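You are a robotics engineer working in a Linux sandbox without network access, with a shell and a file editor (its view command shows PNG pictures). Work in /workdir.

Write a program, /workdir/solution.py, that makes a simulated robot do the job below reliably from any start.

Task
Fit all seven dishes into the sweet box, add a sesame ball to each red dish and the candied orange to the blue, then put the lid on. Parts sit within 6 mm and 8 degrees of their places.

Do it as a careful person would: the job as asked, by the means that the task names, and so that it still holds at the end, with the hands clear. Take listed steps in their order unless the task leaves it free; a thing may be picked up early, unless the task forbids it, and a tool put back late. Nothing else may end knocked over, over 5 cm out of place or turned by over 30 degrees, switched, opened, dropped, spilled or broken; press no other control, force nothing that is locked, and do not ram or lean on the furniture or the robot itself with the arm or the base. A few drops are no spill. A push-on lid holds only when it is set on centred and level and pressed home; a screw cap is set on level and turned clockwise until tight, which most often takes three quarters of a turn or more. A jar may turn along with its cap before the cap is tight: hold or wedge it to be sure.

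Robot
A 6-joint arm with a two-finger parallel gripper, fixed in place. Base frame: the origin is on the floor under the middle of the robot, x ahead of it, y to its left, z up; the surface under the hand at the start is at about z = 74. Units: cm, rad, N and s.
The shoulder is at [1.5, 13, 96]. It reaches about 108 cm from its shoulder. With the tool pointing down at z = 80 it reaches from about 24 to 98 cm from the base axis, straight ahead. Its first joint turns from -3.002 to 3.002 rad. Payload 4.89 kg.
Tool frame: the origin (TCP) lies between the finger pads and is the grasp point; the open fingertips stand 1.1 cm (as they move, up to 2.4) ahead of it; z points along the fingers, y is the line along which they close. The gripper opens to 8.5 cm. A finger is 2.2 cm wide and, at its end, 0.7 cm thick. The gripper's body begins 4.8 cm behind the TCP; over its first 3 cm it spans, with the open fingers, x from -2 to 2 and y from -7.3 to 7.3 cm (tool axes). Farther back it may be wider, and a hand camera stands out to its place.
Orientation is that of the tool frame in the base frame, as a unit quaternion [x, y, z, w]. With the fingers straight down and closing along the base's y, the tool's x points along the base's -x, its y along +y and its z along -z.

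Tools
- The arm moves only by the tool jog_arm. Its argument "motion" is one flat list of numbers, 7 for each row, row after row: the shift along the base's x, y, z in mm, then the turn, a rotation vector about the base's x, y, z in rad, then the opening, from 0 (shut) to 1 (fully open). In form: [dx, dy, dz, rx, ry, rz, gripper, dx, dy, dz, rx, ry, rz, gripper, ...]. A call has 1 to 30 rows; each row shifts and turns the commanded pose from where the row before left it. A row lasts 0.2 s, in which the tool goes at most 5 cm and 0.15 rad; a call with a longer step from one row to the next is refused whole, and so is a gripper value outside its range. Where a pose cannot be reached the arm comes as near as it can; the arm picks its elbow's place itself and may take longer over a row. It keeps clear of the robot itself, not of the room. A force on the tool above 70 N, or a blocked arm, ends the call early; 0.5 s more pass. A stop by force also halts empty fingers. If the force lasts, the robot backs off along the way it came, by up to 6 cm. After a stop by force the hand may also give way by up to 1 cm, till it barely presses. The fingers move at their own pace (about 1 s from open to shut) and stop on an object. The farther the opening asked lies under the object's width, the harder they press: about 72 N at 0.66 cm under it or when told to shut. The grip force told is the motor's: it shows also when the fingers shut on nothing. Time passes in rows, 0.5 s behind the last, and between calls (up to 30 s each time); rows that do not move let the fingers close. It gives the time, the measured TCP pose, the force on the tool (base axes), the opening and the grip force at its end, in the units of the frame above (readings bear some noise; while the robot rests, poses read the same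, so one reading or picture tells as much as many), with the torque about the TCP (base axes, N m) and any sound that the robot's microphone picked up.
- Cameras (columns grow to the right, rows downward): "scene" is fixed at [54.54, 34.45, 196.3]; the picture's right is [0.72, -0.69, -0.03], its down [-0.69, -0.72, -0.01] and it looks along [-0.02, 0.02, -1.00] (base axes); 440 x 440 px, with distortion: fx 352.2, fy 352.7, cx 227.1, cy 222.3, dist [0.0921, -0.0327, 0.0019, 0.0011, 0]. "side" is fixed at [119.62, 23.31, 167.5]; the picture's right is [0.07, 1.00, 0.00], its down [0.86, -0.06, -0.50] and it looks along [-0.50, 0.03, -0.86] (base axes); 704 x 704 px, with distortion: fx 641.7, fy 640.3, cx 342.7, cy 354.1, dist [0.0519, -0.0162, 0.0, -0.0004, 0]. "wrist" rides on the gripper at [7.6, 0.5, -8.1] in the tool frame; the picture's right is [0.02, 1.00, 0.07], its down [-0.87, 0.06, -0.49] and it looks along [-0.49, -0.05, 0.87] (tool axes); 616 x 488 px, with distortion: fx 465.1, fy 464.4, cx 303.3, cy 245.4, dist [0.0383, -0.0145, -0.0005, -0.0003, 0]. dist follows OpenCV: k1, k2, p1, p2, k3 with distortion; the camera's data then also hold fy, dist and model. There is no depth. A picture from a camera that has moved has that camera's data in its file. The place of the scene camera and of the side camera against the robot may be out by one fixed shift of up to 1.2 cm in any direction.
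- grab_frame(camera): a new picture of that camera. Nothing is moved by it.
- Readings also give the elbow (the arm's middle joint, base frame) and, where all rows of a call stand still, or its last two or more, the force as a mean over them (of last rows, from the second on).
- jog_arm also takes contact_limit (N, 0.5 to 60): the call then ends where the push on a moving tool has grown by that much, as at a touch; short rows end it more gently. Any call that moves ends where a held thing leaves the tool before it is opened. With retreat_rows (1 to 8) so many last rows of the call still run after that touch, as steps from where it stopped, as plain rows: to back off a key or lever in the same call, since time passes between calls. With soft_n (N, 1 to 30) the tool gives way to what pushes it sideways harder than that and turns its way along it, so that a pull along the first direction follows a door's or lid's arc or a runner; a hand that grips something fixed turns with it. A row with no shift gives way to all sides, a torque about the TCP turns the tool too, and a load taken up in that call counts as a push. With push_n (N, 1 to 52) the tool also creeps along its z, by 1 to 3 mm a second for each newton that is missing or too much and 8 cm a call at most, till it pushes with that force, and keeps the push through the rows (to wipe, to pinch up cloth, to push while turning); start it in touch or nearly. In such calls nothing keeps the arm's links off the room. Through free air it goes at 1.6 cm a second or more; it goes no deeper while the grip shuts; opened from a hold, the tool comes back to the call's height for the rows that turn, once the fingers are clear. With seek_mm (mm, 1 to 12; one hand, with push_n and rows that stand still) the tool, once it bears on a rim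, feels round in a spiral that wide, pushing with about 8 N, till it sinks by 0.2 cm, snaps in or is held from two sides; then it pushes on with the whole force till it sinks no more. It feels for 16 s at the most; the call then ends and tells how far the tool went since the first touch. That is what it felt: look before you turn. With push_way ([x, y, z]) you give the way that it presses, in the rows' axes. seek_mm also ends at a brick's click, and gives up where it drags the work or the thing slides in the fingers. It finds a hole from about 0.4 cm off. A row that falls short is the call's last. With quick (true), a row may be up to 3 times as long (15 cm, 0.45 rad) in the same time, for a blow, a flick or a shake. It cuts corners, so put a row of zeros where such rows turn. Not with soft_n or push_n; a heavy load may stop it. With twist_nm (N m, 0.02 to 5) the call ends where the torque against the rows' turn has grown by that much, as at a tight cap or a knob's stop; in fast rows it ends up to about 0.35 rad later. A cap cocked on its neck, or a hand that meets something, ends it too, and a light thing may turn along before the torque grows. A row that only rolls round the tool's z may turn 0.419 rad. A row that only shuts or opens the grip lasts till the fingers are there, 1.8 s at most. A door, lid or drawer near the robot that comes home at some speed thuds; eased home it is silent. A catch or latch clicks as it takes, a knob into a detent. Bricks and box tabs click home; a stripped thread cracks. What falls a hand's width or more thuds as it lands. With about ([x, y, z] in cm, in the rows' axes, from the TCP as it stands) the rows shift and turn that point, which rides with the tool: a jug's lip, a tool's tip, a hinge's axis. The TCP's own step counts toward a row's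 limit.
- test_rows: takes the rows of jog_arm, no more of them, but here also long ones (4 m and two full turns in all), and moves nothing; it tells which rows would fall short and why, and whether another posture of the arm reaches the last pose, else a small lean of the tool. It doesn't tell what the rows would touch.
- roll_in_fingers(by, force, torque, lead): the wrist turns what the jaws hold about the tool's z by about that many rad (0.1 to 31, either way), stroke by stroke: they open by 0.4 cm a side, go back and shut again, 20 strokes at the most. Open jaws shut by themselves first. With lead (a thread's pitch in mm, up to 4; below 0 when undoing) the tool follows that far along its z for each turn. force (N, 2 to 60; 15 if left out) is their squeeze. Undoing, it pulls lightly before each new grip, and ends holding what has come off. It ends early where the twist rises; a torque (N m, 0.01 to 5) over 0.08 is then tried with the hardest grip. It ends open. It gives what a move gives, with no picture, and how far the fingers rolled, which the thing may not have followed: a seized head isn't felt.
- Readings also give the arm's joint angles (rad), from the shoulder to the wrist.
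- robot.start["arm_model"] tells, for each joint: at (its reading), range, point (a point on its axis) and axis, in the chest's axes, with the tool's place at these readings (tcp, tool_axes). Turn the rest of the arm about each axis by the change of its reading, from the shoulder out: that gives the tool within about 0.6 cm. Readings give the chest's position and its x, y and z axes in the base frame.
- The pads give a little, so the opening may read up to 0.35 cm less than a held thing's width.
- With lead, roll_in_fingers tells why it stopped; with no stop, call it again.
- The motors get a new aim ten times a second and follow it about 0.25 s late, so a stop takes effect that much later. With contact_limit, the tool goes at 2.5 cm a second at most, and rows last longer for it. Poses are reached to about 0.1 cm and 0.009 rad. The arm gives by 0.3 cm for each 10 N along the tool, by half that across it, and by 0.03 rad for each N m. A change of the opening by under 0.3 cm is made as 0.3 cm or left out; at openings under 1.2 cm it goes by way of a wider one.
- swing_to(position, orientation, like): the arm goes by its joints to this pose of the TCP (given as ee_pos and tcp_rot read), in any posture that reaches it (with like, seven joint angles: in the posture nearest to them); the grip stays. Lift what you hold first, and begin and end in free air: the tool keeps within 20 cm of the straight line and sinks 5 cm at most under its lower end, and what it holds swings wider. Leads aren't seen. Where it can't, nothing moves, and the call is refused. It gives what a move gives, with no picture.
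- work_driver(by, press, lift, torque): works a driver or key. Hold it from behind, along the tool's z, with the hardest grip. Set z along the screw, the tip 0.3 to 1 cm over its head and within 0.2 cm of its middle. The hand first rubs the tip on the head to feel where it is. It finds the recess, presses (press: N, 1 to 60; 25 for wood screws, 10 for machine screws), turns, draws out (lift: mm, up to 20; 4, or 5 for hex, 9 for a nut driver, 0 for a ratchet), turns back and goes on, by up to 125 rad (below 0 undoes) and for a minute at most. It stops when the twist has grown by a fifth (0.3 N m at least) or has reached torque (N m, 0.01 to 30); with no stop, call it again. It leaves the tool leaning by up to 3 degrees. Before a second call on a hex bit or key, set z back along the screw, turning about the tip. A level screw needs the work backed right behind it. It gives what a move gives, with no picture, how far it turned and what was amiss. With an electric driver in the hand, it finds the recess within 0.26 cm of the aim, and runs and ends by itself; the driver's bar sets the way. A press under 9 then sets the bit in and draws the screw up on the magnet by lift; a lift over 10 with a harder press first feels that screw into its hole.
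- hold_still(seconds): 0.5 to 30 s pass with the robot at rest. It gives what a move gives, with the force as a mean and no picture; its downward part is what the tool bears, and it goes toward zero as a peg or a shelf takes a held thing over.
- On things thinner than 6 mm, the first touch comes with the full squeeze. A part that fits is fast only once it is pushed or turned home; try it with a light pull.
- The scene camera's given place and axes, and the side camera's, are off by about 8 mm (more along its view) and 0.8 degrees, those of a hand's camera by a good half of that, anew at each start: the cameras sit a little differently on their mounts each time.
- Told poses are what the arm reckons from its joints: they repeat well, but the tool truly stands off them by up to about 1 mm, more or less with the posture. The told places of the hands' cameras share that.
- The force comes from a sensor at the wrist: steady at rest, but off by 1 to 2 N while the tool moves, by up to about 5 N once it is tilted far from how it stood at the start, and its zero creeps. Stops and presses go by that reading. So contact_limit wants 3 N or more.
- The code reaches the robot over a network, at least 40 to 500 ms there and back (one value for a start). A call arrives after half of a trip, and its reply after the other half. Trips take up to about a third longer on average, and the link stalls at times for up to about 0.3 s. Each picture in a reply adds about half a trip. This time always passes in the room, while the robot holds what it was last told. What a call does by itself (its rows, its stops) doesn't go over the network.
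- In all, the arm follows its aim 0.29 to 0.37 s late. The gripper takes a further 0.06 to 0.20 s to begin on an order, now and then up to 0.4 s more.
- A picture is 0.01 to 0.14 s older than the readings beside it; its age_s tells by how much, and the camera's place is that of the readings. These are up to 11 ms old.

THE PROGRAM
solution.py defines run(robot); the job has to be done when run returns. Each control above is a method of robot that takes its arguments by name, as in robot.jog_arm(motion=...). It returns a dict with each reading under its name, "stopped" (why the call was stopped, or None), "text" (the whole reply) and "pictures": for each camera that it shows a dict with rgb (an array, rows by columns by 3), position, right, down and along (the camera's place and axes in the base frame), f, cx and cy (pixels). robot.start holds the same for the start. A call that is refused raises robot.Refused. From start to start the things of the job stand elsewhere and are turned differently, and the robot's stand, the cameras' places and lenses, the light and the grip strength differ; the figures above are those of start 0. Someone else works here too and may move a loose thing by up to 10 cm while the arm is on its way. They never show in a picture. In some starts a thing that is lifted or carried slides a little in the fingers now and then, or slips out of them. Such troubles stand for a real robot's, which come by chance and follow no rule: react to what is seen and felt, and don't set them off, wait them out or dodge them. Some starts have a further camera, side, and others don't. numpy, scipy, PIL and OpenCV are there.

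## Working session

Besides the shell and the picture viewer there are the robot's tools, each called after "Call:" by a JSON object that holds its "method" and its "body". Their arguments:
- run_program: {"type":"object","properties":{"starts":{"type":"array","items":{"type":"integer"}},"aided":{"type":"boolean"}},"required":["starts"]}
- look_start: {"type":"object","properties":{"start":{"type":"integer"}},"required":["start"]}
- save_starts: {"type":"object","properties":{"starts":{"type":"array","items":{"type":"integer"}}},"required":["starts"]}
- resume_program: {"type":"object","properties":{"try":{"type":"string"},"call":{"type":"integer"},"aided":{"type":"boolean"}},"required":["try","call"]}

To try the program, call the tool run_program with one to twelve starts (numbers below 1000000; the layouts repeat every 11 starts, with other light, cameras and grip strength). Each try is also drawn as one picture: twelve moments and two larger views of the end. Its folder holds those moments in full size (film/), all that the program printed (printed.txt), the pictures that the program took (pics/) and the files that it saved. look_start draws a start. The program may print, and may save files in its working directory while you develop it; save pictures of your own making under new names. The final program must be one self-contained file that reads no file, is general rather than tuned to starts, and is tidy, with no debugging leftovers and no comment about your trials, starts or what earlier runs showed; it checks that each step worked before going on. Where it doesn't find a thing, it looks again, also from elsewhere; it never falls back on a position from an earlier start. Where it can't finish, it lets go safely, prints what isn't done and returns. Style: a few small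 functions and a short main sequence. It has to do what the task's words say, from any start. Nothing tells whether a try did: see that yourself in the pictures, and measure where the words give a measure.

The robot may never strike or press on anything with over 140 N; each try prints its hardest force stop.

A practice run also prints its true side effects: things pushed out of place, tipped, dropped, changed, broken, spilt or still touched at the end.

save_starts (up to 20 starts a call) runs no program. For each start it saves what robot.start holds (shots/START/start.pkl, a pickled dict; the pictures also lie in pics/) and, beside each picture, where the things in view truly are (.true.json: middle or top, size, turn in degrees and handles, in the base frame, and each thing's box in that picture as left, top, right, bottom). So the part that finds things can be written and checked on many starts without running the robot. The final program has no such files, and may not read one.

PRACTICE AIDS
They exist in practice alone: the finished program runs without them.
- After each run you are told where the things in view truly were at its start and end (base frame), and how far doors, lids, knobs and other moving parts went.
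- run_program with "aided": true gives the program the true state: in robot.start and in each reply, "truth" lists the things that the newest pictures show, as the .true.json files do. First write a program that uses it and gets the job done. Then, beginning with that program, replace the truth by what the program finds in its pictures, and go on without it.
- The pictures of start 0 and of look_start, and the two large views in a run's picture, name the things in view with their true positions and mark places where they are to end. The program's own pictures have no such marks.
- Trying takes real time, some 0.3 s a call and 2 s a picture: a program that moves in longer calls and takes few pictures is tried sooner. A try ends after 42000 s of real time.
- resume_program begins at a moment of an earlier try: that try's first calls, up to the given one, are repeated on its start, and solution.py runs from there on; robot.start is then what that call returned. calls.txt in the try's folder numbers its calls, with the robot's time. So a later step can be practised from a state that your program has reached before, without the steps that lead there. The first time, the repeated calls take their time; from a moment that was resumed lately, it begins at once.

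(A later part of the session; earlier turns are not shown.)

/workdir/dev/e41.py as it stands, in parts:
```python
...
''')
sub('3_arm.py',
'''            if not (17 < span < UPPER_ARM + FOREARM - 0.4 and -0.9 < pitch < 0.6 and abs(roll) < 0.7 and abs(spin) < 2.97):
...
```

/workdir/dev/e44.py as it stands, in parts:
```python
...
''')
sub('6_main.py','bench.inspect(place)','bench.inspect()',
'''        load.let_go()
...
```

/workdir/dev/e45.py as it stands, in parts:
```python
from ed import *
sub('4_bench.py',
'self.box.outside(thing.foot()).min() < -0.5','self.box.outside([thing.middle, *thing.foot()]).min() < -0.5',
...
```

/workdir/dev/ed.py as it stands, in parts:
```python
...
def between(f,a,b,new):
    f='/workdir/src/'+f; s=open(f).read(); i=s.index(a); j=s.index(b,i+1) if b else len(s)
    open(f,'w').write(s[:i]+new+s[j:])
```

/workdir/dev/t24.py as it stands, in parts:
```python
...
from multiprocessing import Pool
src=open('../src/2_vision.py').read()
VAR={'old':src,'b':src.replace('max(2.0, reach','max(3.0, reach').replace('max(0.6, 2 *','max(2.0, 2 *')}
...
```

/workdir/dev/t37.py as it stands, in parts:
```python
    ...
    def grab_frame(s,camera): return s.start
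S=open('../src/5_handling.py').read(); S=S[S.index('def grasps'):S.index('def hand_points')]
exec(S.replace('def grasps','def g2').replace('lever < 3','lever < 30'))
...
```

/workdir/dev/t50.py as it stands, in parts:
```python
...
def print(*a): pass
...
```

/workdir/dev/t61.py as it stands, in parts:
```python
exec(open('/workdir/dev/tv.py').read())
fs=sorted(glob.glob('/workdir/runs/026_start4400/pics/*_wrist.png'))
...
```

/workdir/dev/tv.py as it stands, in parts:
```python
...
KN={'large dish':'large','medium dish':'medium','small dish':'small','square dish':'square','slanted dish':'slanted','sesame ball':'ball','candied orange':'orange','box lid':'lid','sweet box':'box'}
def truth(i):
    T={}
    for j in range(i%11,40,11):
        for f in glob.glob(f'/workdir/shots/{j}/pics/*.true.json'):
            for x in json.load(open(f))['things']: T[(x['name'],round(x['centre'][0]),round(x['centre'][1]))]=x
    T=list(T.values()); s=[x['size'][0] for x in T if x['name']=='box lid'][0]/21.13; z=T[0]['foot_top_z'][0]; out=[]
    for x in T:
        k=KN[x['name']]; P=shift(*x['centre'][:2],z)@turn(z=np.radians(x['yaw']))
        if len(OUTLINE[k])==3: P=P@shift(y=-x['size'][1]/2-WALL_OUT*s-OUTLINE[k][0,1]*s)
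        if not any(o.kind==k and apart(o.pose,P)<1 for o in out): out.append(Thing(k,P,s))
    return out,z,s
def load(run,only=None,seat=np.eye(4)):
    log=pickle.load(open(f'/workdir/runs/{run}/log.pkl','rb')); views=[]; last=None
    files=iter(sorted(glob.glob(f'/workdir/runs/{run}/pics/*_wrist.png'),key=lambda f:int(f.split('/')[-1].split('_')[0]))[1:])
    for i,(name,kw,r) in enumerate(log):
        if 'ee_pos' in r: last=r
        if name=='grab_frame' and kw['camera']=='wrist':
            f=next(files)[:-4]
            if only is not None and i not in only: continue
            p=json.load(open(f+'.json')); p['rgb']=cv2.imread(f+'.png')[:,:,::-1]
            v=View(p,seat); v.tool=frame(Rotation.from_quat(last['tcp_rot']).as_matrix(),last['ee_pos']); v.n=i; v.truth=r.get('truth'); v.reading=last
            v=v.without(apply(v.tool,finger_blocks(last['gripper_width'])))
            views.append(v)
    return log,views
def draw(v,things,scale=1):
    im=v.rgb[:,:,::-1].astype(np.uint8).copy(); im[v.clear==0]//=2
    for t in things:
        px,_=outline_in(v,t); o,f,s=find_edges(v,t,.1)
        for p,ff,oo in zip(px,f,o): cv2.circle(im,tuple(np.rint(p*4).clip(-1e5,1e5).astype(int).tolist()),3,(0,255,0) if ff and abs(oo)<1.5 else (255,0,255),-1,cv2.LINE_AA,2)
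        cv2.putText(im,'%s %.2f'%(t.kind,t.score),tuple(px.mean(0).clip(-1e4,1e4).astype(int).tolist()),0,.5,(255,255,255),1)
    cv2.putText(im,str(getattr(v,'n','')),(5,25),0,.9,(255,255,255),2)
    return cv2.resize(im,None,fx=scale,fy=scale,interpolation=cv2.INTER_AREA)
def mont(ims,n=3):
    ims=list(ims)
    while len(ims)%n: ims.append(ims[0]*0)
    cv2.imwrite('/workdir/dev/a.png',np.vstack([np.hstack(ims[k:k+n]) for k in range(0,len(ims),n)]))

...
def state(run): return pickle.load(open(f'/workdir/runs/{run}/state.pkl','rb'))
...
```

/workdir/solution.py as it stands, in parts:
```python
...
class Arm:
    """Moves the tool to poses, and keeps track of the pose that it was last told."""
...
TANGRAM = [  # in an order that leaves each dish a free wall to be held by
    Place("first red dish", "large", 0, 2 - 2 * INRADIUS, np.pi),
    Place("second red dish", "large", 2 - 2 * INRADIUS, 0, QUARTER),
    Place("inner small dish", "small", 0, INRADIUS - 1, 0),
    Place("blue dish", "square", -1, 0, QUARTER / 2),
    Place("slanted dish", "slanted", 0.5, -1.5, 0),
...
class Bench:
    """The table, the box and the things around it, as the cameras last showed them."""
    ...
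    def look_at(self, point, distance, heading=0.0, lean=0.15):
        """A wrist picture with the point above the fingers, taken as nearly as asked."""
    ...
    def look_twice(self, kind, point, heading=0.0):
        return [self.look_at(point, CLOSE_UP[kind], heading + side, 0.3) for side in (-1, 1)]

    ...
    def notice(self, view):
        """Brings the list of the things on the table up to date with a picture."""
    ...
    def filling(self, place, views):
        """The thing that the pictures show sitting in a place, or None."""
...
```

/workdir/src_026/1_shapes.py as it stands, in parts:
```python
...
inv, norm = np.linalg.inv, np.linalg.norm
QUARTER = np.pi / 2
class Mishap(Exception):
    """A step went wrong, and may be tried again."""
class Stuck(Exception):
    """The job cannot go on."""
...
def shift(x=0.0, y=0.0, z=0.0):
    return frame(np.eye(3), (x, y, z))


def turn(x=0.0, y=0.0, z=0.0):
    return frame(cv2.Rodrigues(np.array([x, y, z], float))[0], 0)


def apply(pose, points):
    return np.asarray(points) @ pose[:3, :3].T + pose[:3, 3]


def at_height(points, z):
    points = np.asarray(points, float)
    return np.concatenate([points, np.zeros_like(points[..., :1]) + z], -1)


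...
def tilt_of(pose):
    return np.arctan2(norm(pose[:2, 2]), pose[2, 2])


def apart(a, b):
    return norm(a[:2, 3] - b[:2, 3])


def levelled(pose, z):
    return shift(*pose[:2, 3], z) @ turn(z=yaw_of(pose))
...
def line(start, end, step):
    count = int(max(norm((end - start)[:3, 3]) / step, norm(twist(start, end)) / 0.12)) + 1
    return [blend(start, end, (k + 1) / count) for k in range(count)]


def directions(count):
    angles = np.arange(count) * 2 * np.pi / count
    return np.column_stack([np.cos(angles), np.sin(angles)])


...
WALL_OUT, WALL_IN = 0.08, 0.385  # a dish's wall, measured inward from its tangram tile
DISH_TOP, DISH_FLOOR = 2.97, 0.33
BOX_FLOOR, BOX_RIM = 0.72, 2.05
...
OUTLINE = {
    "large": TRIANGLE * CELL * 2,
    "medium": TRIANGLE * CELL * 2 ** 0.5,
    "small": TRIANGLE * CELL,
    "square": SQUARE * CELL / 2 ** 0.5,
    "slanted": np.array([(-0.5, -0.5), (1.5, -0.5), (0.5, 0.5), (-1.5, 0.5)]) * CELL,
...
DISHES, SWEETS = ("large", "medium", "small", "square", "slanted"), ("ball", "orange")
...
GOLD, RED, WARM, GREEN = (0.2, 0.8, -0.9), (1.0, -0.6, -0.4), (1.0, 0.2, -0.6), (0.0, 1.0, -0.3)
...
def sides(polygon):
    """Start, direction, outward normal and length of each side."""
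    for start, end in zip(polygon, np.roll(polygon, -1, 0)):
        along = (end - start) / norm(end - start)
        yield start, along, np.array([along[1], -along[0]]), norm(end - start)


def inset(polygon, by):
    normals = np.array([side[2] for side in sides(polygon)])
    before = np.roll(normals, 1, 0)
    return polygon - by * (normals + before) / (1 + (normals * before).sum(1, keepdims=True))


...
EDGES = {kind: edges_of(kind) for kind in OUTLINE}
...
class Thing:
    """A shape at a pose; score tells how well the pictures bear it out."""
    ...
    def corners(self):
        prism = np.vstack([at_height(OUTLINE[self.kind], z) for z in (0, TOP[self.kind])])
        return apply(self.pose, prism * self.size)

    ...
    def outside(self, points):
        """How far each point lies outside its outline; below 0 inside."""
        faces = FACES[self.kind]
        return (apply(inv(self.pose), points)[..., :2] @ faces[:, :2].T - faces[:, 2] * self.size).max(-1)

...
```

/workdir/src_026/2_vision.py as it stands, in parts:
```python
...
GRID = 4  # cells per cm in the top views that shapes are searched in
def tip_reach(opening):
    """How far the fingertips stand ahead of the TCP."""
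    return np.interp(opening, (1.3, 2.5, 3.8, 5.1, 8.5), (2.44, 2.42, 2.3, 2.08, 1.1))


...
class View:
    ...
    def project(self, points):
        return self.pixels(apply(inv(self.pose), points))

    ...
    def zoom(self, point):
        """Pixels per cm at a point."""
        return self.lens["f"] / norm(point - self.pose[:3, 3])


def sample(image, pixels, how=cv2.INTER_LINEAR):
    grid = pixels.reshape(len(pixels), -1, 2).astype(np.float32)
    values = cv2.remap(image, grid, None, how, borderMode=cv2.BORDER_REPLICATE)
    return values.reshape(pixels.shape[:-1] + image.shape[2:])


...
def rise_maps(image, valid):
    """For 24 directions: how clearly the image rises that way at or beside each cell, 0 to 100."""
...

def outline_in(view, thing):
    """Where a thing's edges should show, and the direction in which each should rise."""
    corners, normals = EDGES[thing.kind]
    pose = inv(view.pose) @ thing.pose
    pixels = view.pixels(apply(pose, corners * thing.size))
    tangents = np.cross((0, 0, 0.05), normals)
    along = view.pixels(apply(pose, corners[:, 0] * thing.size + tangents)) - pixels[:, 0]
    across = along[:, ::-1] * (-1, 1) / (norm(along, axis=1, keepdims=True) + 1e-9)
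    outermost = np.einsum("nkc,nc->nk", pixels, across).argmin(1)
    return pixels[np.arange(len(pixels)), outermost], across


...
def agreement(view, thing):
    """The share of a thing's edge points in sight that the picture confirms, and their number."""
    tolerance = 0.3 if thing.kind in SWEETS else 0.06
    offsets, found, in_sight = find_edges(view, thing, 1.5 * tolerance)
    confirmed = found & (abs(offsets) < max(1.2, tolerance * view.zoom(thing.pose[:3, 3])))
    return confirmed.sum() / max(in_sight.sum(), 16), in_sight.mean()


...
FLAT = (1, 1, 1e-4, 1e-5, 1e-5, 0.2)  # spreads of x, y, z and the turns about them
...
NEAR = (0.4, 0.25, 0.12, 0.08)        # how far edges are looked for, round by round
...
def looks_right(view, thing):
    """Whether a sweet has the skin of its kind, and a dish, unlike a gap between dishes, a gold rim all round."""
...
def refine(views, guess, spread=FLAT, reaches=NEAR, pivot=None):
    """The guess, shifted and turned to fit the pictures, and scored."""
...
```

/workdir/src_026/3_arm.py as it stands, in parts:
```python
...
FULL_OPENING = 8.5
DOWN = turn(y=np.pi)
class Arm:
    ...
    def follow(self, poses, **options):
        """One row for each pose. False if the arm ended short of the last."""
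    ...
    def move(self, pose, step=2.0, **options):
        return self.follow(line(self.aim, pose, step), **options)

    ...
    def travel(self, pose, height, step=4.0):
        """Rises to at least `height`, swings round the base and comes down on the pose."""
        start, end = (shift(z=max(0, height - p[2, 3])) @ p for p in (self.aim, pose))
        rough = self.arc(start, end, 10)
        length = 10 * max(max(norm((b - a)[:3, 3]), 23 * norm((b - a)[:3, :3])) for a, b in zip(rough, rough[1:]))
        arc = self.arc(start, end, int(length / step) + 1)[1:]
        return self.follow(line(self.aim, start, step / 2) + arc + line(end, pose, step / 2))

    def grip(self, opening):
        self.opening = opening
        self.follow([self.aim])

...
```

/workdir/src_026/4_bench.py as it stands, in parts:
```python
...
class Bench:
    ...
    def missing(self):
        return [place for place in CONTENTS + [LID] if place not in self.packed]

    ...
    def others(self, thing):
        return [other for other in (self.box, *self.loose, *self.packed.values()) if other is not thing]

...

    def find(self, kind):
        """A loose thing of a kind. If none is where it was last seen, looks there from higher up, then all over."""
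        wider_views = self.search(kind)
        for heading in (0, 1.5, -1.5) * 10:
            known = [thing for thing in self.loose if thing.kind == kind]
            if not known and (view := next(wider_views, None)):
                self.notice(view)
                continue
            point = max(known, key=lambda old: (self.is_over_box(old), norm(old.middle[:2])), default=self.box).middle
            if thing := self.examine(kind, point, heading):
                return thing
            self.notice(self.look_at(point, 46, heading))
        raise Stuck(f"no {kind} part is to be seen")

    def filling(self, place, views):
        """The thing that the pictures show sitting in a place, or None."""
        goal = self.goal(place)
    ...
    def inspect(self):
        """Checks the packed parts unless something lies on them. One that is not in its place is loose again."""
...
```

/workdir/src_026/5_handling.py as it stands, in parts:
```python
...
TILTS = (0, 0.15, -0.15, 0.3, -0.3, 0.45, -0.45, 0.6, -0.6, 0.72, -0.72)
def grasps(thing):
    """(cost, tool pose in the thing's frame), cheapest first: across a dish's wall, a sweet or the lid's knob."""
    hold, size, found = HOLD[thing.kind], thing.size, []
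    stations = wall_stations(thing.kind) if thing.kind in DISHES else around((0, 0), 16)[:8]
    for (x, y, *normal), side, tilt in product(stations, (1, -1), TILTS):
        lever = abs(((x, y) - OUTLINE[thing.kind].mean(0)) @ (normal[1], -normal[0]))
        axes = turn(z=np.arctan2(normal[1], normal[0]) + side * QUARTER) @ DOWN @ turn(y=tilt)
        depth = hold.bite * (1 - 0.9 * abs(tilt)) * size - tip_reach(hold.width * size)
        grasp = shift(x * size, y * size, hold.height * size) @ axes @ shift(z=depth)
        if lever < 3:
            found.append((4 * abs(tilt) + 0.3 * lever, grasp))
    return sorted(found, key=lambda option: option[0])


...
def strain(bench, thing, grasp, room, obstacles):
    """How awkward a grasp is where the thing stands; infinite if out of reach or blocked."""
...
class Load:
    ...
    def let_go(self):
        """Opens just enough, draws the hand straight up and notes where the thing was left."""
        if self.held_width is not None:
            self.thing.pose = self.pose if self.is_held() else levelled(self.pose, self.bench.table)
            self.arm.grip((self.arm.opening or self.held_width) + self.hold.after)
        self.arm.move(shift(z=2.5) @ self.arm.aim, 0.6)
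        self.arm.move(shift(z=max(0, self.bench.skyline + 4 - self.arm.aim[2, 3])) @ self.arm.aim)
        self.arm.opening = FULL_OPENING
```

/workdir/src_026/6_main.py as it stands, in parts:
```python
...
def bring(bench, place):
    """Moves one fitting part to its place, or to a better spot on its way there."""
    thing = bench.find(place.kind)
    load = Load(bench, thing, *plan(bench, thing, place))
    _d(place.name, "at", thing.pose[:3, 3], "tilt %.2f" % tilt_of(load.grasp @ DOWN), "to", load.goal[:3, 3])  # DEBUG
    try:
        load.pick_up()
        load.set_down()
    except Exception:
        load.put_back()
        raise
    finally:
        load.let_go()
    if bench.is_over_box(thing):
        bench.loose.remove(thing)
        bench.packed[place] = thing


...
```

```bash
cd /workdir && cat dev/ed.py; cat > dev/e70.py <<'E'
import re
def sub(f,a,b):
    s=open(f).read(); assert s.count(a)==1,(f,a,s.count(a)); open(f,'w').write(s.replace(a,b))
sub('src/1_shapes.py','''def apart(a, b):
    return norm(a[:2, 3] - b[:2, 3])


''','''def angle_of(vector):
    return np.arctan2(vector[1], vector[0])


''')
sub('dev/tv.py','def truth(i):','def apart(a,b): return norm(a[:2,3]-b[:2,3])\ndef truth(i):')
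sub('src/5_handling.py','np.arctan2(normal[1], normal[0])','angle_of(normal)')
sub('src/2_vision.py','''def outline_in(view, thing):
''','''def toppled_poses(kind, size):
    """A dish's poses on each of its walls and in every turn, with that wall's middle at the origin."""
    for (start, along, _, length), yaw in product(sides(inset(OUTLINE[kind], WALL_OUT)), np.arange(0, 2 * np.pi, 0.1)):
        middle = at_height(start + along * length / 2, DISH_TOP / 2) * size
        yield turn(z=yaw) @ turn(x=QUARTER) @ turn(z=-angle_of(along)) @ shift(*-middle)


def toppled_candidates(view, kind, spot, size, count=6):
    """The best matches in a picture for a dish that lies on a wall near a spot, open toward the camera."""
    scale, found = GRID / view.zoom(spot), []
    image = cv2.resize(view.rgb @ np.float32(GOLD), None, fx=scale, fy=scale, interpolation=cv2.INTER_AREA)
    maps, moves = rise_maps(image, True), at_height(np.mgrid[-10:10:0.3, -10:10:0.3].reshape(2, -1).T, 0)
    for pose in toppled_poses(kind, size):
        if pose[:3, 2] @ view.pose[:3, 2] < -0.4:
            dish = Thing(kind, shift(*spot) @ pose, size)
            ways = (outline_in(view, dish)[1] @ directions(24).T).argmax(1)
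            pixels = view.project(apply(dish.pose, EDGES[kind][0][:, :1] * size) + moves)
            scores = np.mean([sample(maps[way], (row + 0.5) * scale - 0.5) for way, row in zip(ways, pixels)], 0)
            found.append(Thing(kind, shift(*moves[scores.argmax()]) @ dish.pose, size, scores.max() / 100))
    return sorted(found, key=lambda thing: -thing.score)[:count]


def outline_in(view, thing):
''')
E
python3 dev/e70.py
cat > dev/mkres.py <<'E'
# usage: mkres.py RUN KIND X Y BODYFILE : dev build that restores the state of an earlier try
import sys,pickle,subprocess,numpy as np
run,kind,x,y,body=sys.argv[1:]
st=pickle.load(open(f'/workdir/runs/{run}/state.pkl','rb'))
s0=pickle.load(open('/workdir/shots/0/start.pkl','rb'))
subprocess.run('/workdir/build.sh')
open('/workdir/solution.py','a').write(f'''

_ai = Arm.__init__
def _ai2(self, robot):
    robot.start = dict(robot.start); robot.start.setdefault("arm_model", dict(point=[{np.array(s0["arm_model"]["point"][0]).tolist()}])); _ai(self, robot)
Arm.__init__ = _ai2
def _stock(self):
    self.seat = np.array({st['seat'].tolist()}); self.box = Thing("box", np.array({st['box'].tolist()}), {float(st['size'])})
    views = self.look_twice("box", self.box.middle)
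    for p in TANGRAM:
        if t := self.filling(p, views): self.packed[p] = t
    for v in views: self.notice(v)
    self.loose = [t for t in self.loose if t.kind != "{kind}"] + [Thing("{kind}", shift({x}, {y}, self.table), self.size)]
    print(len(self.packed), "packed")
Bench.take_stock = _stock
'''+open(body).read())
E
cat > dev/body_look.py <<'E'
def pack(b):
    t = b.loose[-1]
    for h in (-3, -2.4, -1.8, -1.2, -0.6, 0, 0.6, 1.2, 1.8, 2.4): b.look_at(t.middle, 32, h, 0.85)
E
python3 dev/mkres.py 026_start4400 small 9 73 dev/body_look.py; python3 - <<'E'
import json,numpy as np
for n in ('319','338','341'):
    p=json.load(open(f'/workdir/runs/026_start4400/pics/{n}_wrist.json')); a=np.array(p['along'])*np.cos(.1)-np.array(p['down'])*np.sin(.1); o=np.array(p['position']); print(o+a*(75.6-o[2])/a[2])
E
```

```text
def sub(f,*pairs):
    f='/workdir/src/'+f; s=open(f).read()
    for a,b in zip(pairs[::2],pairs[1::2]):
        assert s.count(a)==1,(s.count(a),a)
        s=s.replace(a,b)
    open(f,'w').write(s)
def between(f,a,b,new):
    f='/workdir/src/'+f; s=open(f).read(); i=s.index(a); j=s.index(b,i+1) if b else len(s)
    open(f,'w').write(s[:i]+new+s[j:])
1207 ../solution.py
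[10.19912806 70.90834939 75.6       ]
[11.45719976 74.36159952 75.6       ]
[11.42544012 74.30438221 75.6       ]
```

```bash
cd /workdir && python3 dev/mkres.py 026_start4400 small 11.4 74.3 dev/body_look.py
```

```text
1207 ../solution.py
```

Call:
{"method": "resume_program", "body": {"try": "026_start4400", "call": 286, "aided": true}}

```text
start 4400: the program ran to its end; ended at 529 s after 37 calls; force stops 0; side effects: none; picture: runs/027_start4400/film.png
truly, at the start (base frame, cm): large dish middle [82.4, 6.4, 75.5], turned 65.0 degrees; large dish middle [96.3, 30.1, 75.5], turned -105.0 degrees; medium dish middle [51.4, 26.3, 75.5], turned -122.0 degrees; small dish middle [75.5, 15.8, 75.5], turned -162.0 degrees; small dish middle [11.6, 74.5, 75.5], turned -75.0 degrees; square dish middle [31.8, 46.5, 75.5], turned 100.0 degrees; slanted dish middle [73.9, 27.4, 75.5], turned 60.0 degrees; sesame ball middle [40.9, 37.5, 75.7], turned -16.0 degrees; sesame ball middle [86.6, 48.4, 75.7], turned 43.0 degrees; candied orange middle [30.1, 58.3, 74.9], turned -113.0 degrees; box lid middle [43.0, 74.1, 77.5], turned -38.0 degrees
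truly, at the end (base frame, cm): large dish middle [72.2, 45.6, 76.3], turned 102.0 degrees; large dish middle [66.5, 49.4, 76.3], turned -168.0 degrees; medium dish middle [51.4, 26.3, 75.5], turned -122.0 degrees; small dish middle [68.0, 42.2, 76.3], turned 12.0 degrees; small dish middle [6.4, 73.8, 76.1], turned -82.0 degrees; square dish middle [63.0, 43.7, 76.3], turned 147.0 degrees; slanted dish middle [71.2, 38.3, 76.3], turned 12.0 degrees; sesame ball middle [40.9, 37.5, 75.7], turned -16.0 degrees; sesame ball middle [86.6, 48.4, 75.7], turned 43.0 degrees; candied orange middle [30.1, 58.3, 74.9], turned -113.0 degrees; box lid middle [43.0, 74.1, 77.5], turned -38.0 degrees
#7 5 packed
#37 The box is packed and closed.
```

```bash
cd /workdir && python3 dev/mkres.py 021_start101 small 53 58.4 dev/body_look.py; sed -n 186,192p runs/021_start101/calls.txt
```

```text
1207 ../solution.py
186 355.9 s jog_arm
187 357.3 s jog_arm
188 358.5 s hold_still
189 360.0 s jog_arm
190 361.9 s jog_arm
191 363.0 s jog_arm
192 368.1 s jog_arm
```

Call:
{"method": "resume_program", "body": {"try": "021_start101", "call": 189, "aided": true}}

```text
start 101: the program ran to its end; ended at 420 s after 38 calls; force stops 0; side effects: none; picture: runs/028_start101/film.png
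truly, at the start (base frame, cm): large dish middle [84.3, 43.3, 75.9], turned 53.0 degrees; large dish middle [90.4, 11.2, 75.9], turned -146.0 degrees; medium dish middle [71.2, 21.5, 75.9], turned 105.0 degrees; small dish middle [25.9, 75.5, 75.9], turned -44.0 degrees; small dish middle [25.1, 49.9, 75.9], turned -26.0 degrees; square dish middle [43.3, 31.0, 75.9], turned -51.0 degrees; slanted dish middle [60.4, 20.1, 75.9], turned -18.0 degrees; sesame ball middle [66.6, 2.6, 76.1], turned -90.0 degrees; sesame ball middle [32.7, 60.6, 76.1], turned 106.0 degrees; candied orange middle [11.4, 62.6, 75.2], turned 133.0 degrees; box lid middle [52.5, 82.6, 78.0], turned 123.0 degrees
truly, at the end (base frame, cm): large dish middle [62.2, 51.8, 76.7], turned 172.0 degrees; large dish middle [56.3, 47.3, 76.7], turned -98.0 degrees; medium dish middle [71.2, 21.5, 75.9], turned 105.0 degrees; small dish middle [56.2, 64.4, 76.1], turned -22.0 degrees; small dish middle [25.1, 49.9, 75.9], turned -26.0 degrees; square dish middle [43.3, 31.0, 75.9], turned -51.0 degrees; slanted dish middle [60.4, 20.1, 75.9], turned -18.0 degrees; sesame ball middle [66.6, 2.6, 76.1], turned -90.0 degrees; sesame ball middle [32.7, 60.6, 76.1], turned 106.0 degrees; candied orange middle [11.4, 62.6, 75.2], turned 133.0 degrees; box lid middle [52.5, 82.7, 78.0], turned 122.0 degrees; sweet box middle [61.4, 46.7, 75.4], turned -8.0 degrees
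#7 2 packed
#38 The box is packed and closed.
```

```bash
cd /workdir && python3 dev/mkres.py 021_start103 small 45.8 66.7 dev/body_look.py
```

```text
1207 ../solution.py
```

Call:
{"method": "resume_program", "body": {"try": "021_start103", "call": 218, "aided": true}}

```text
start 103: the program ran to its end; ended at 428 s after 38 calls; force stops 0; side effects: sweet small was dropped, not set down; picture: runs/029_start103/film.png
truly, at the start (base frame, cm): large dish middle [72.3, 29.4, 75.0], turned 71.0 degrees; large dish middle [70.2, 59.6, 75.0], turned -151.0 degrees; medium dish middle [42.5, 77.3, 75.0], turned -76.0 degrees; small dish middle [29.0, 31.6, 75.0], turned 83.0 degrees; small dish middle [51.9, 74.4, 75.0], turned -102.0 degrees; square dish middle [54.0, 29.4, 75.0], turned 155.0 degrees; slanted dish middle [58.8, 48.3, 75.0], turned -158.0 degrees; sesame ball middle [12.6, 53.6, 75.2], turned 1.0 degrees; sesame ball middle [-0.8, 47.8, 75.2], turned 48.0 degrees; candied orange middle [-12.5, 84.9, 74.3], turned 10.0 degrees; box lid middle [9.2, 82.9, 77.2], turned 107.0 degrees; sweet box middle [33.4, 55.3, 74.5], turned -18.0 degrees
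truly, at the end (base frame, cm): large dish middle [35.0, 60.3, 75.8], turned 162.0 degrees; large dish middle [28.2, 56.9, 75.8], turned -107.0 degrees; medium dish middle [42.3, 77.4, 75.0], turned -78.0 degrees; small dish middle [29.0, 31.6, 75.0], turned 83.0 degrees; small dish middle [46.2, 70.0, 75.2], turned -34.0 degrees; square dish middle [54.0, 29.4, 75.0], turned 155.0 degrees; slanted dish middle [58.8, 48.3, 75.0], turned -158.0 degrees; sesame ball middle [12.6, 53.6, 75.2], turned 1.0 degrees; sesame ball middle [-0.8, 47.8, 75.2], turned 48.0 degrees; candied orange middle [-12.5, 84.9, 74.3], turned 10.0 degrees; box lid middle [9.2, 82.9, 77.2], turned 107.0 degrees; sweet box middle [33.4, 55.3, 74.5], turned -18.0 degrees
#7 2 packed
#38 The box is packed and closed.
```

```bash
cd /workdir && python3 dev/mkres.py 021_start107 small 68.8 19.7 dev/body_look.py
```

```text
1207 ../solution.py
```

Call:
{"method": "resume_program", "body": {"try": "021_start107", "call": 233, "aided": true}}

```text
start 107: the program ran to its end; ended at 471 s after 38 calls; force stops 0; side effects: none; picture: runs/030_start107/film.png
truly, at the start (base frame, cm): large dish middle [89.1, 50.0, 76.2], turned -14.0 degrees; large dish middle [92.8, 3.6, 76.2], turned -177.0 degrees; medium dish middle [68.6, -0.3, 76.2], turned -169.0 degrees; small dish middle [67.3, 14.0, 76.2], turned -142.0 degrees; small dish middle [37.4, 35.7, 76.2], turned 5.0 degrees; square dish middle [46.7, 42.1, 76.2], turned 8.0 degrees; slanted dish middle [80.8, 19.4, 76.2], turned -83.0 degrees; sesame ball middle [51.3, 24.4, 76.4], turned 144.0 degrees; sesame ball middle [29.2, 62.0, 76.4], turned -7.0 degrees; candied orange middle [26.2, 50.5, 75.5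], turned 48.0 degrees; box lid middle [65.0, 67.8, 78.3], turned -56.0 degrees; sweet box middle [66.7, 33.6, 75.7], turned -54.0 degrees
truly, at the end (base frame, cm): 
#7 2 packed
#38 The box is packed and closed.
```

```bash
cd /workdir && cat > dev/t62.py <<'E'
exec(open('/workdir/dev/tv.py').read())
C=[('027_start4400','small',11.4,74.3),('028_start101','small',53,58.4),('029_start103','small',45.8,66.7),('030_start107','small',68.8,19.7)]
for k in map(int,sys.argv[1:]):
    run,kind,x,y=C[k]; st=state(run); log,vs=load(run,seat=st['seat']); ims=[]; print(run)
    for v in vs[-10:]:
        t0=time.time(); G=toppled_candidates(v,kind,np.array([x,y,st['box'][2,3]]),st['size']); t1=time.time()
        R=[refine([v],g,FLAT,NEAR,shift(*g.middle)) for g in G]
        print(v.n,'%.1fs lean %.2f'%(t1-t0,np.pi-tilt_of(v.pose)),' '.join('%.2f>%.2f'%(g.score,r.score) for g,r in zip(G,R)),R[0].middle,R[0].pose[:2,2],looks_right(v,R[0]))
        ims.append(draw(v,R[:1],.65))
    mont(ims,4)
E
python3 dev/t62.py 3 2 1 0
```

```text
Traceback (most recent call last):
  File "/workdir/dev/t62.py", line 4, in <module>
    run,kind,x,y=C[k]; st=state(run); log,vs=load(run,seat=st['seat']); ims=[]; print(run)
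                                             ~~~~^^^^^^^^^^^^^^^^^^^^^
  File "<string>", line 23, in load
StopIteration
```

```bash
cd /workdir && ls runs/030_start107/pics runs/027_start4400/pics | grep png; python3 - <<'E'
s=open('/workdir/dev/tv.py').read()
s=s.replace("key=lambda f:int(f.split('/')[-1].split('_')[0]))[1:])\n    for i,(name,kw,r)","key=lambda f:int(f.split('/')[-1].split('_')[0]))[-sum(n=='grab_frame' and k['camera']=='wrist' for n,k,_ in log):])\n    for i,(name,kw,r)")
open('/workdir/dev/tv.py','w').write(s)
E
python3 dev/t62.py 3 2 1 0
```

```text
330_wrist.png
333_wrist.png
337_wrist.png
340_wrist.png
343_wrist.png
346_wrist.png
349_wrist.png
352_wrist.png
356_wrist.png
359_wrist.png
362_wrist.png
365_wrist.png
368_wrist.png
273_wrist.png
276_wrist.png
279_wrist.png
284_wrist.png
287_wrist.png
290_wrist.png
293_wrist.png
296_wrist.png
299_wrist.png
303_wrist.png
306_wrist.png
309_wrist.png
312_wrist.png
030_start107
11 0.6s lean 0.95 0.50>0.52 0.47>0.52 0.47>0.52 0.42>0.50 0.40>0.47 0.38>0.45 [79.576 14.698 76.533] [0.631 0.776] False
14 0.6s lean 0.95 0.38>0.47 0.37>0.48 0.37>0.45 0.37>0.41 0.36>0.47 0.36>0.41 [79.025 13.89  76.533] [0.868 0.497] False
17 0.6s lean 0.95 0.44>0.48 0.41>0.48 0.39>0.24 0.39>0.22 0.39>0.24 0.38>0.24 [76.618 28.349 76.533] [0.16  0.987] False
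20 0.6s lean 0.95 0.43>0.43 0.43>0.43 0.37>0.43 0.36>0.36 0.36>0.09 0.35>0.10 [78.52  29.484 76.533] [0.162 0.987] False
23 0.6s lean 0.95 0.43>0.59 0.42>0.59 0.40>0.47 0.38>0.53 0.38>0.47 0.38>0.53 [63.321 20.724 76.533] [-0.807 -0.59 ] True
26 0.6s lean 0.95 0.42>0.48 0.41>0.50 0.33>0.48 0.32>0.28 0.32>0.29 0.32>0.24 [71.31  21.956 76.533] [-0.833  0.554] True
29 0.6s lean 0.95 0.40>0.22 0.37>0.21 0.36>0.24 0.35>0.10 0.35>0.53 0.35>0.50 [76.788 16.846 76.533] [ 0.363 -0.932] False
32 0.6s lean 0.95 0.36>0.48 0.35>0.48 0.34>0.47 0.34>0.48 0.33>0.47 0.33>0.48 [78.973 29.629 76.533] [ 0.582 -0.813] True
35 0.6s lean 0.94 0.38>0.43 0.38>0.43 0.38>0.43 0.37>0.43 0.35>0.40 0.35>0.38 [64.975 19.259 76.533] [ 0.594 -0.805] False
38 0.6s lean 0.95 0.46>0.28 0.45>0.29 0.44>0.34 0.42>0.28 0.40>0.36 0.39>0.50 [79.378 16.757 76.533] [ 0.832 -0.555] False
029_start103
11 0.3s lean 0.50 0.58>0.97 0.57>0.97 0.56>0.45 0.53>0.97 0.53>0.48 0.52>0.48 [46.127 70.003 75.33 ] [0.557 0.831] False
14 0.7s lean 0.95 0.52>0.45 0.51>0.43 0.48>0.60 0.48>0.64 0.48>0.48 0.48>0.45 [44.753 62.808 75.33 ] [0.135 0.991] False
17 0.7s lean 0.95 0.50>0.55 0.50>0.52 0.49>0.50 0.49>0.50 0.47>0.43 0.46>0.57 [43.01  57.402 75.33 ] [0.31  0.951] False
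20 0.8s lean 0.95 0.60>0.55 0.59>0.53 0.59>0.53 0.59>0.53 0.59>0.55 0.59>0.53 [44.692 62.121 75.33 ] [-0.821 -0.57 ] False
23 0.7s lean 0.95 0.52>0.47 0.51>0.45 0.49>0.50 0.49>0.41 0.49>0.47 0.48>0.40 [43.972 76.689 75.33 ] [-0.975 -0.224] False
26 0.6s lean 0.95 0.46>0.55 0.45>0.55 0.43>0.31 0.42>0.47 0.41>0.47 0.41>0.40 [42.62  64.208 75.33 ] [ 0.451 -0.892] False
29 0.6s lean 0.95 0.57>0.48 0.55>0.50 0.53>0.36 0.52>0.36 0.50>0.50 0.50>0.36 [39.678 64.872 75.33 ] [ 0.453 -0.892] False
32 0.6s lean 0.94 0.53>0.43 0.53>0.45 0.52>0.74 0.51>0.47 0.50>0.45 0.50>0.45 [38.384 64.511 75.33 ] [ 0.453 -0.892] False
35 0.5s lean 0.95 0.43>0.34 0.43>0.28 0.42>0.33 0.41>0.38 0.41>0.29 0.41>0.34 [39.452 75.704 75.33 ] [ 0.828 -0.56 ] False
38 0.5s lean 0.95 0.40>0.45 0.38>0.17 0.38>0.43 0.37>0.47 0.37>0.33 0.37>0.45 [47.    69.815 75.33 ] [0.599 0.801] True
028_start101
11 0.5s lean 0.66 0.67>0.57 0.61>0.55 0.59>0.59 0.58>0.53 0.57>0.97 0.57>0.52 [49.359 48.48  76.261] [0.987 0.161] True
14 0.6s lean 0.96 0.58>0.95 0.53>0.95 0.49>0.43 0.48>0.41 0.47>0.43 0.46>0.43 [56.443 64.242 76.261] [0.375 0.927] True
17 0.6s lean 0.96 0.50>0.53 0.49>0.55 0.49>0.55 0.48>0.60 0.48>0.60 0.47>0.60 [58.301 51.681 76.261] [0.119 0.993] False
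20 0.6s lean 0.97 0.58>0.71 0.57>0.71 0.57>0.71 0.56>0.71 0.56>0.71 0.54>0.71 [58.744 50.766 76.261] [-0.986  0.165] False
23 0.6s lean 0.96 0.52>0.50 0.52>0.47 0.52>0.48 0.51>0.47 0.50>0.48 0.50>0.47 [58.534 52.293 76.261] [-0.99   0.139] False
26 0.6s lean 0.96 0.52>0.50 0.52>0.48 0.51>0.29 0.50>0.24 0.50>0.47 0.50>0.36 [61.589 57.596 76.261] [-0.797 -0.604] False
29 0.6s lean 0.96 0.58>0.53 0.58>0.53 0.58>0.53 0.58>0.53 0.58>0.53 0.57>0.29 [54.513 56.212 76.261] [ 0.021 -1.   ] False
32 0.6s lean 0.96 0.58>0.50 0.57>0.50 0.56>0.50 0.56>0.48 0.56>0.47 0.55>0.48 [52.395 55.736 76.261] [ 0.496 -0.869] False
35 0.6s lean 0.96 0.53>0.48 0.49>0.48 0.48>0.48 0.48>0.55 0.47>0.55 0.47>0.45 [57.356 59.21  76.261] [ 0.243 -0.97 ] True
38 0.6s lean 0.96 0.55>0.55 0.53>0.52 0.53>0.53 0.52>0.50 0.52>0.43 0.51>0.52 [57.752 59.63  76.261] [ 0.132 -0.991] True
027_start4400
10 0.5s lean 0.65 0.33>0.41 0.33>0.40 0.31>0.31 0.30>0.41 0.30>0.40 0.26>0.41 [ 7.971 77.791 75.963] [-0.573  0.82 ] True
13 0.6s lean 0.95 0.70>1.00 0.67>1.00 0.65>1.00 0.59>1.00 0.57>1.00 0.50>1.00 [ 6.422 73.719 75.963] [-0.989 -0.149] True
16 0.5s lean 0.95 0.75>1.00 0.74>1.00 0.67>1.00 0.67>1.00 0.58>1.00 0.57>1.00 [ 6.434 73.749 75.963] [-0.989 -0.146] True
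19 0.6s lean 0.95 0.75>1.00 0.73>1.00 0.68>1.00 0.66>1.00 0.59>1.00 0.57>1.00 [ 6.421 73.696 75.963] [-0.99  -0.144] True
22 0.6s lean 0.95 0.69>1.00 0.64>1.00 0.61>1.00 0.55>1.00 0.49>1.00 0.45>0.62 [ 6.453 73.675 75.963] [-0.991 -0.133] True
25 0.6s lean 0.96 0.28>0.38 0.28>0.34 0.28>0.41 0.27>0.40 0.26>0.29 0.26>0.41 [ 9.302 68.109 75.963] [-0.773 -0.635] True
28 0.6s lean 0.95 0.28>0.41 0.28>0.41 0.28>0.31 0.28>0.41 0.27>0.41 0.27>0.31 [ 2.602 83.798 75.963] [ 0.721 -0.692] False
31 0.6s lean 0.95 0.33>0.55 0.32>0.55 0.31>0.36 0.30>0.50 0.30>0.55 0.30>0.26 [ 7.097 73.072 75.963] [0.994 0.112] False
34 0.6s lean 0.95 0.41>0.53 0.40>0.53 0.39>0.60 0.36>0.53 0.35>0.57 0.34>0.57 [ 7.15  73.274 75.963] [0.984 0.181] False
37 0.6s lean 0.96 0.42>0.60 0.41>0.60 0.37>0.62 0.37>0.60 0.35>0.60 0.34>0.52 [ 7.17  73.363 75.963] [0.984 0.178] False
```

```bash
cd /workdir && cat > dev/t63.py <<'E'
exec(open('/workdir/dev/tv.py').read())
C=[('027_start4400',[6.4,73.8,76.1]),('028_start101',[56.2,64.4,76.1]),('029_start103',[46.2,70,75.2]),('030_start107',[68.8,19.7,76])]
ims=[]
for run,P in C:
    st=state(run); log,vs=load(run,seat=st['seat']); P=np.array(P)
    for v in [vs[-10:][k] for k in (0,1,2,4,6,9)]:
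        c=v.project(P); r=9*v.zoom(P); N=260; k=N/2/r
        M=np.array([[k,0,N/2-k*c[0]],[0,k,N/2-k*c[1]]]); im=cv2.warpAffine(v.rgb[:,:,::-1].astype(np.uint8),M,(N,N),flags=cv2.INTER_CUBIC)
        cv2.putText(im,run[-4:]+' %d'%v.n,(3,14),0,.5,(255,255,255),1); ims.append(im)
mont(ims,6)
E
python3 dev/t63.py
```

```text
(no output)
```

View /workdir/dev/a.png

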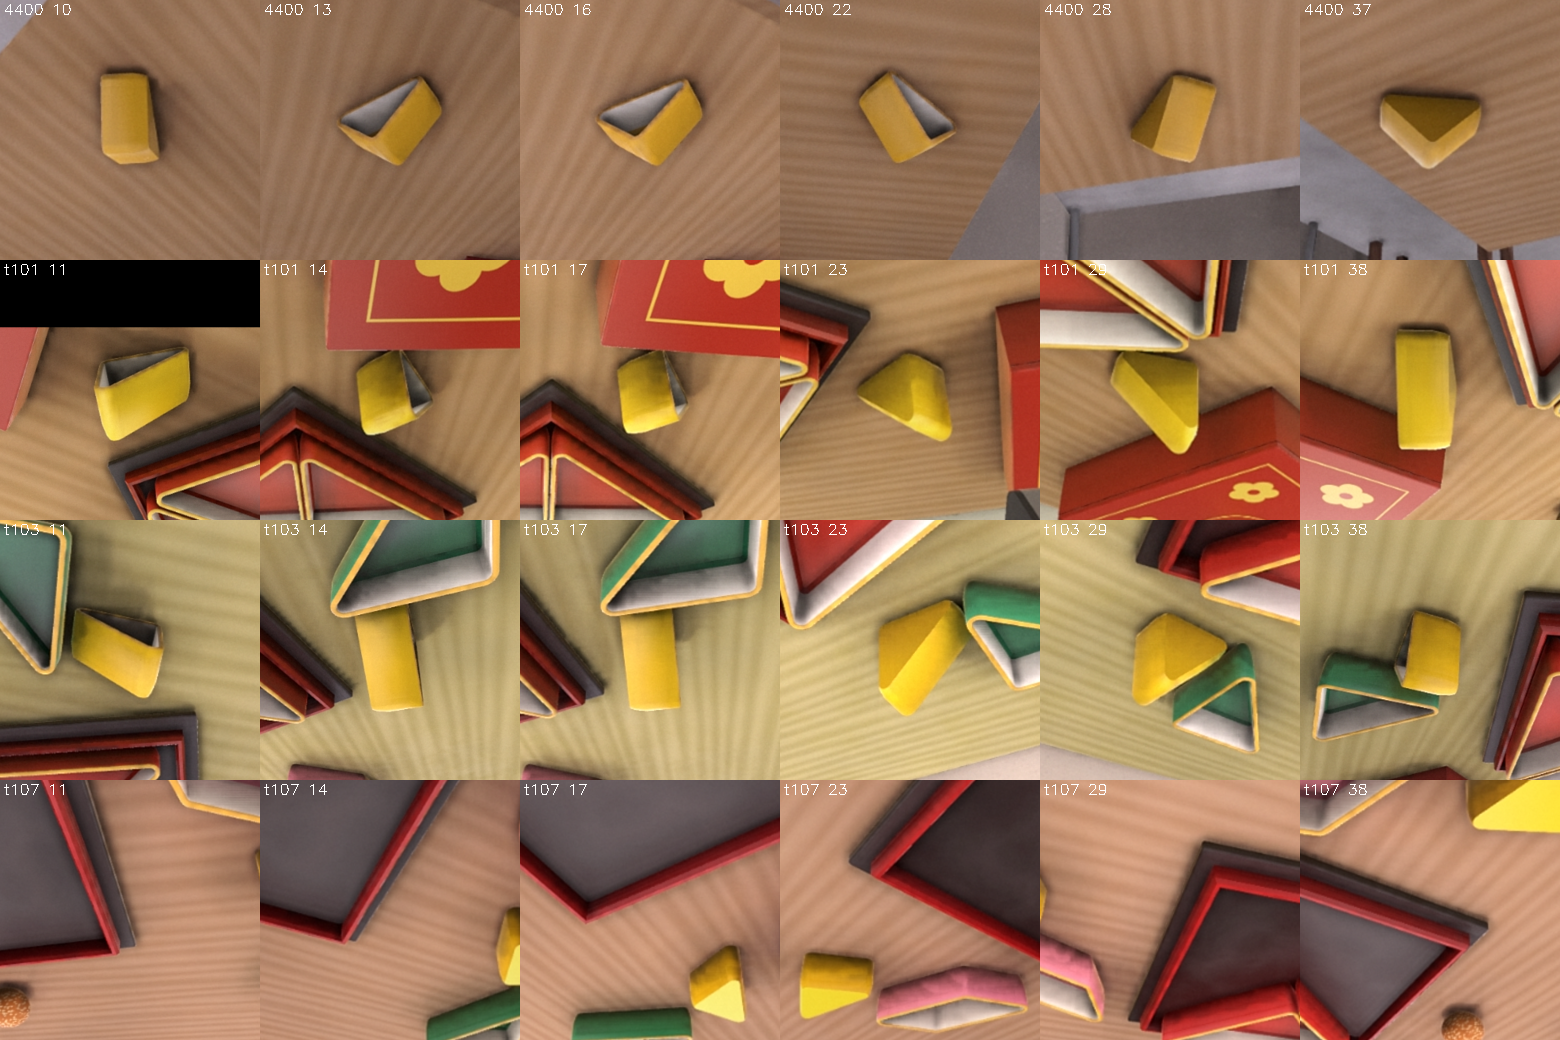

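```bash
cd /workdir && cat > dev/e71.py <<'E'
exec(open('/workdir/dev/ed.py').read())
between('2_vision.py','def toppled_candidates(','def outline_in(','''def toppled_candidates(view, kind, spots, size, count=10):
    """The best matches in a picture for a dish that lies on a wall at one of the spots, open toward the camera."""
    centre, found = spots.mean(0), []
    sight, scale = view.pose[:3, 3] - centre, 1.5 * GRID / view.zoom(centre)
    image = cv2.resize(view.rgb @ np.float32(GOLD), None, fx=scale, fy=scale, interpolation=cv2.INTER_AREA)
    maps = rise_maps(image, True)
    for pose in toppled_poses(kind, size):
        if pose[:3, 2] @ sight > 0.2 * norm(sight):
            ways = (outline_in(view, Thing(kind, shift(*centre) @ pose, size))[1] @ directions(24).T).argmax(1)
            pixels = view.project(apply(pose, EDGES[kind][0][:, :1] * size) + spots)
            scores = np.mean([sample(maps[way], (row + 0.5) * scale - 0.5) for way, row in zip(ways, pixels)], 0)
            found.append(Thing(kind, shift(*spots[scores.argmax()]) @ pose, size, scores.max() / 100))
    return sorted(found, key=lambda thing: -thing.score)[:count]


''')
sub('4_bench.py','''    def find(self, kind):
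        """A loose thing of a kind. If none is where it was last seen, looks there from higher up, then all over."""
''','''    def toppled(self, kind, point):
        """A dish that lies on one of its walls near a point, or None. Its rim shows only from one side."""
        spots = at_height(point[:2] + np.mgrid[-13:13:0.25, -13:13:0.25].reshape(2, -1).T, self.table)
        spots[self.box.outside(spots) < 0, 2] += BOX_FLOOR * self.size
        for other in (*self.loose, *self.packed.values()):
            spots = spots[other.outside(spots) > 0.5]
        for heading in np.linspace(2.2, -3, 6):
            view = self.look_at(point, 34, heading, 0.6)
            guesses = toppled_candidates(view, kind, spots, self.size)
            fits = [refine([view], guess, pivot=shift(*guess.middle)) for guess in guesses]
            dish = max(fits, key=lambda fit: np.prod(agreement(view, fit)))
            _d("    toppled", fits.index(dish), np.array(agreement(view, dish)), dish.middle, dish.pose[:2, 2])  # DEBUG
            if np.prod(agreement(view, dish)) > 0.85:
                self.loose.append(dish)
                return dish
        return None

    def find(self, kind):
        """A loose thing of a kind. If none is where it was last seen, looks there from all sides, then all over."""
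''','''            self.notice(self.look_at(point, 46, heading))
''','''            self.notice(self.look_at(point, 46, heading))
            is_lost = sum(thing.kind == kind for thing in self.loose) < len(known)
            if is_lost and kind in DISHES and (thing := self.toppled(kind, point)):
                return thing
''')
sub('5_handling.py','''        self.arm.move(shift(z=2.5) @ self.arm.aim, 0.6)
        self.arm.move(shift(z=max(0, self.bench.skyline + 4 - self.arm.aim[2, 3])) @ self.arm.aim)
        self.arm.opening = FULL_OPENING
''','''        self.arm.withdraw(self.bench.skyline + 4)


def stand_up(bench, dish):
    """Tips a dish that lies on a wall back onto its foot, with the shut fingers near the top of its rim."""
    arm, mouth, rim = bench.arm, dish.pose[:3, 2], np.split(dish.corners(), 2)[1]
    spot = 0.6 * rim[rim[:, 2] > rim[:, 2].max() - 1].mean(0) + 0.4 * rim.mean(0)
    lever = DISH_TOP * dish.size * mouth + (0, 0, spot[2] - rim[:, 2].min())
    hands = [shift(*spot + 1.1 * mouth) @ turn(z=angle_of(mouth) + k * QUARTER) @ DOWN @ turn(y=tilt)
             @ shift(z=-tip_reach(0)) for tilt in TILTS for k in (0, 2, 1, 3)]
    for hand in hands:
        ready = shift(*mouth) @ hand
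        if strain(bench, dish, inv(dish.pose) @ ready, 0, bench.others(dish)) < 2:
            break
    else:
        raise Mishap("it lies on its side where the fingers do not get at it")
    arm.grip(0)
    if arm.travel(shift(z=4) @ ready, max(bench.skyline, *rim[:, 2]) + 4) and arm.move(ready, 0.5, contact_limit=5):
        swings = [apply(turn(*np.cross(mouth, (0, 0, angle))), lever) - lever for angle in np.arange(0, 0.95, 0.05)]
        arm.follow(line(ready, hand, 0.25) + [shift(*swing) @ hand for swing in swings], contact_limit=5)
    arm.withdraw(max(bench.skyline, *rim[:, 2]) + 4)
''')
sub('3_arm.py','''    def grip(self, opening):
''','''    def withdraw(self, height):
        """Draws the hand straight up, slowly at first. It opens with the next move."""
        self.move(shift(z=2.5) @ self.aim, 0.6)
        self.move(shift(z=max(0, height - self.aim[2, 3])) @ self.aim)
        self.opening = FULL_OPENING

    def grip(self, opening):
''')
sub('6_main.py','''    thing = bench.find(place.kind)
''','''    thing = bench.find(place.kind)
    if tilt_of(thing.pose) > 1.5:
        print(f"{place.name}: it lies on its side")
        stand_up(bench, thing)
        return
''')
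E
python3 dev/e71.py; cat > dev/body_two.py <<'E'
def pack(b):
    p = next(p for p in b.missing() if p.kind == b.loose[-1].kind)
    for k in range(4):
        try: bring(b, p)
        except Mishap as m: print(m)
        if p in b.packed: break
    b.inspect(); raise Stuck("harness ends, placed: %s" % (p in b.packed))
E
python3 dev/mkres.py 026_start4400 small 11.4 74.3 dev/body_two.py
```

```text
1255 ../solution.py
```

Call:
{"method": "resume_program", "body": {"try": "026_start4400", "call": 286}}

```text
start 4400: the program ran to its end; ended at 614 s after 69 calls; force stops 0; side effects: none; picture: runs/031_start4400/film.png
truly, at the start (base frame, cm): large dish middle [82.4, 6.4, 75.5], turned 65.0 degrees; large dish middle [96.3, 30.1, 75.5], turned -105.0 degrees; medium dish middle [51.4, 26.3, 75.5], turned -122.0 degrees; small dish middle [75.5, 15.8, 75.5], turned -162.0 degrees; small dish middle [11.6, 74.5, 75.5], turned -75.0 degrees; square dish middle [31.8, 46.5, 75.5], turned 100.0 degrees; slanted dish middle [73.9, 27.4, 75.5], turned 60.0 degrees; sesame ball middle [40.9, 37.5, 75.7], turned -16.0 degrees; sesame ball middle [86.6, 48.4, 75.7], turned 43.0 degrees; candied orange middle [30.1, 58.3, 74.9], turned -113.0 degrees; box lid middle [43.0, 74.1, 77.5], turned -38.0 degrees
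truly, at the end (base frame, cm): large dish middle [72.2, 45.6, 76.3], turned 102.0 degrees; large dish middle [66.5, 49.4, 76.3], turned -168.0 degrees; medium dish middle [51.4, 26.3, 75.5], turned -122.0 degrees; small dish middle [68.0, 42.2, 76.3], turned 12.0 degrees; small dish middle [59.5, 47.8, 76.3], turned -77.0 degrees; square dish middle [63.0, 43.7, 76.3], turned 147.0 degrees; slanted dish middle [71.2, 38.3, 76.3], turned 12.0 degrees; sesame ball middle [40.9, 37.5, 75.7], turned -16.0 degrees; sesame ball middle [86.6, 48.4, 75.7], turned 43.0 degrees; candied orange middle [30.1, 58.3, 74.9], turned -113.0 degrees; box lid middle [43.0, 74.1, 77.5], turned -38.0 degrees; sweet box middle [67.5, 44.6, 75.1], turned -78.0 degrees
#7 5 packed
#28 outer small dish: it lies on its side
#69 Stopped, as harness ends, placed: True. Not done: medium dish, first sesame ball, second sesame ball, candied orange, lid.
```

```bash
cd /workdir && python3 dev/mkres.py 021_start101 small 53 58.4 dev/body_two.py
```

```text
1255 ../solution.py
```

Call:
{"method": "resume_program", "body": {"try": "021_start101", "call": 189}}

```text
start 101: the program ran to its end; ended at 506 s after 71 calls; force stops 0; side effects: none; picture: runs/032_start101/film.png
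truly, at the start (base frame, cm): large dish middle [84.3, 43.3, 75.9], turned 53.0 degrees; large dish middle [90.4, 11.2, 75.9], turned -146.0 degrees; medium dish middle [71.2, 21.5, 75.9], turned 105.0 degrees; small dish middle [25.9, 75.5, 75.9], turned -44.0 degrees; small dish middle [25.1, 49.9, 75.9], turned -26.0 degrees; square dish middle [43.3, 31.0, 75.9], turned -51.0 degrees; slanted dish middle [60.4, 20.1, 75.9], turned -18.0 degrees; sesame ball middle [66.6, 2.6, 76.1], turned -90.0 degrees; sesame ball middle [32.7, 60.6, 76.1], turned 106.0 degrees; candied orange middle [11.4, 62.6, 75.2], turned 133.0 degrees; box lid middle [52.5, 82.6, 78.0], turned 123.0 degrees
truly, at the end (base frame, cm): large dish middle [62.2, 51.8, 76.7], turned 172.0 degrees; large dish middle [56.3, 47.3, 76.7], turned -98.0 degrees; medium dish middle [71.2, 21.5, 75.9], turned 105.0 degrees; small dish middle [64.0, 46.3, 76.7], turned 82.0 degrees; small dish middle [25.1, 49.9, 75.9], turned -26.0 degrees; square dish middle [43.3, 31.0, 75.9], turned -51.0 degrees; slanted dish middle [60.4, 20.1, 75.9], turned -18.0 degrees; sesame ball middle [66.6, 2.6, 76.1], turned -90.0 degrees; sesame ball middle [32.7, 60.6, 76.1], turned 106.0 degrees; candied orange middle [11.4, 62.6, 75.2], turned 133.0 degrees; box lid middle [52.5, 82.7, 78.0], turned 122.0 degrees; sweet box middle [61.4, 46.7, 75.4], turned -8.0 degrees
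#7 2 packed
#31 inner small dish: it lies on its side
#71 Stopped, as harness ends, placed: True. Not done: blue dish, slanted dish, outer small dish, medium dish, first sesame ball, second sesame ball, candied orange, lid.
```

```bash
cd /workdir && python3 dev/mkres.py 021_start103 small 45.8 66.7 dev/body_two.py
```

```text
1255 ../solution.py
```

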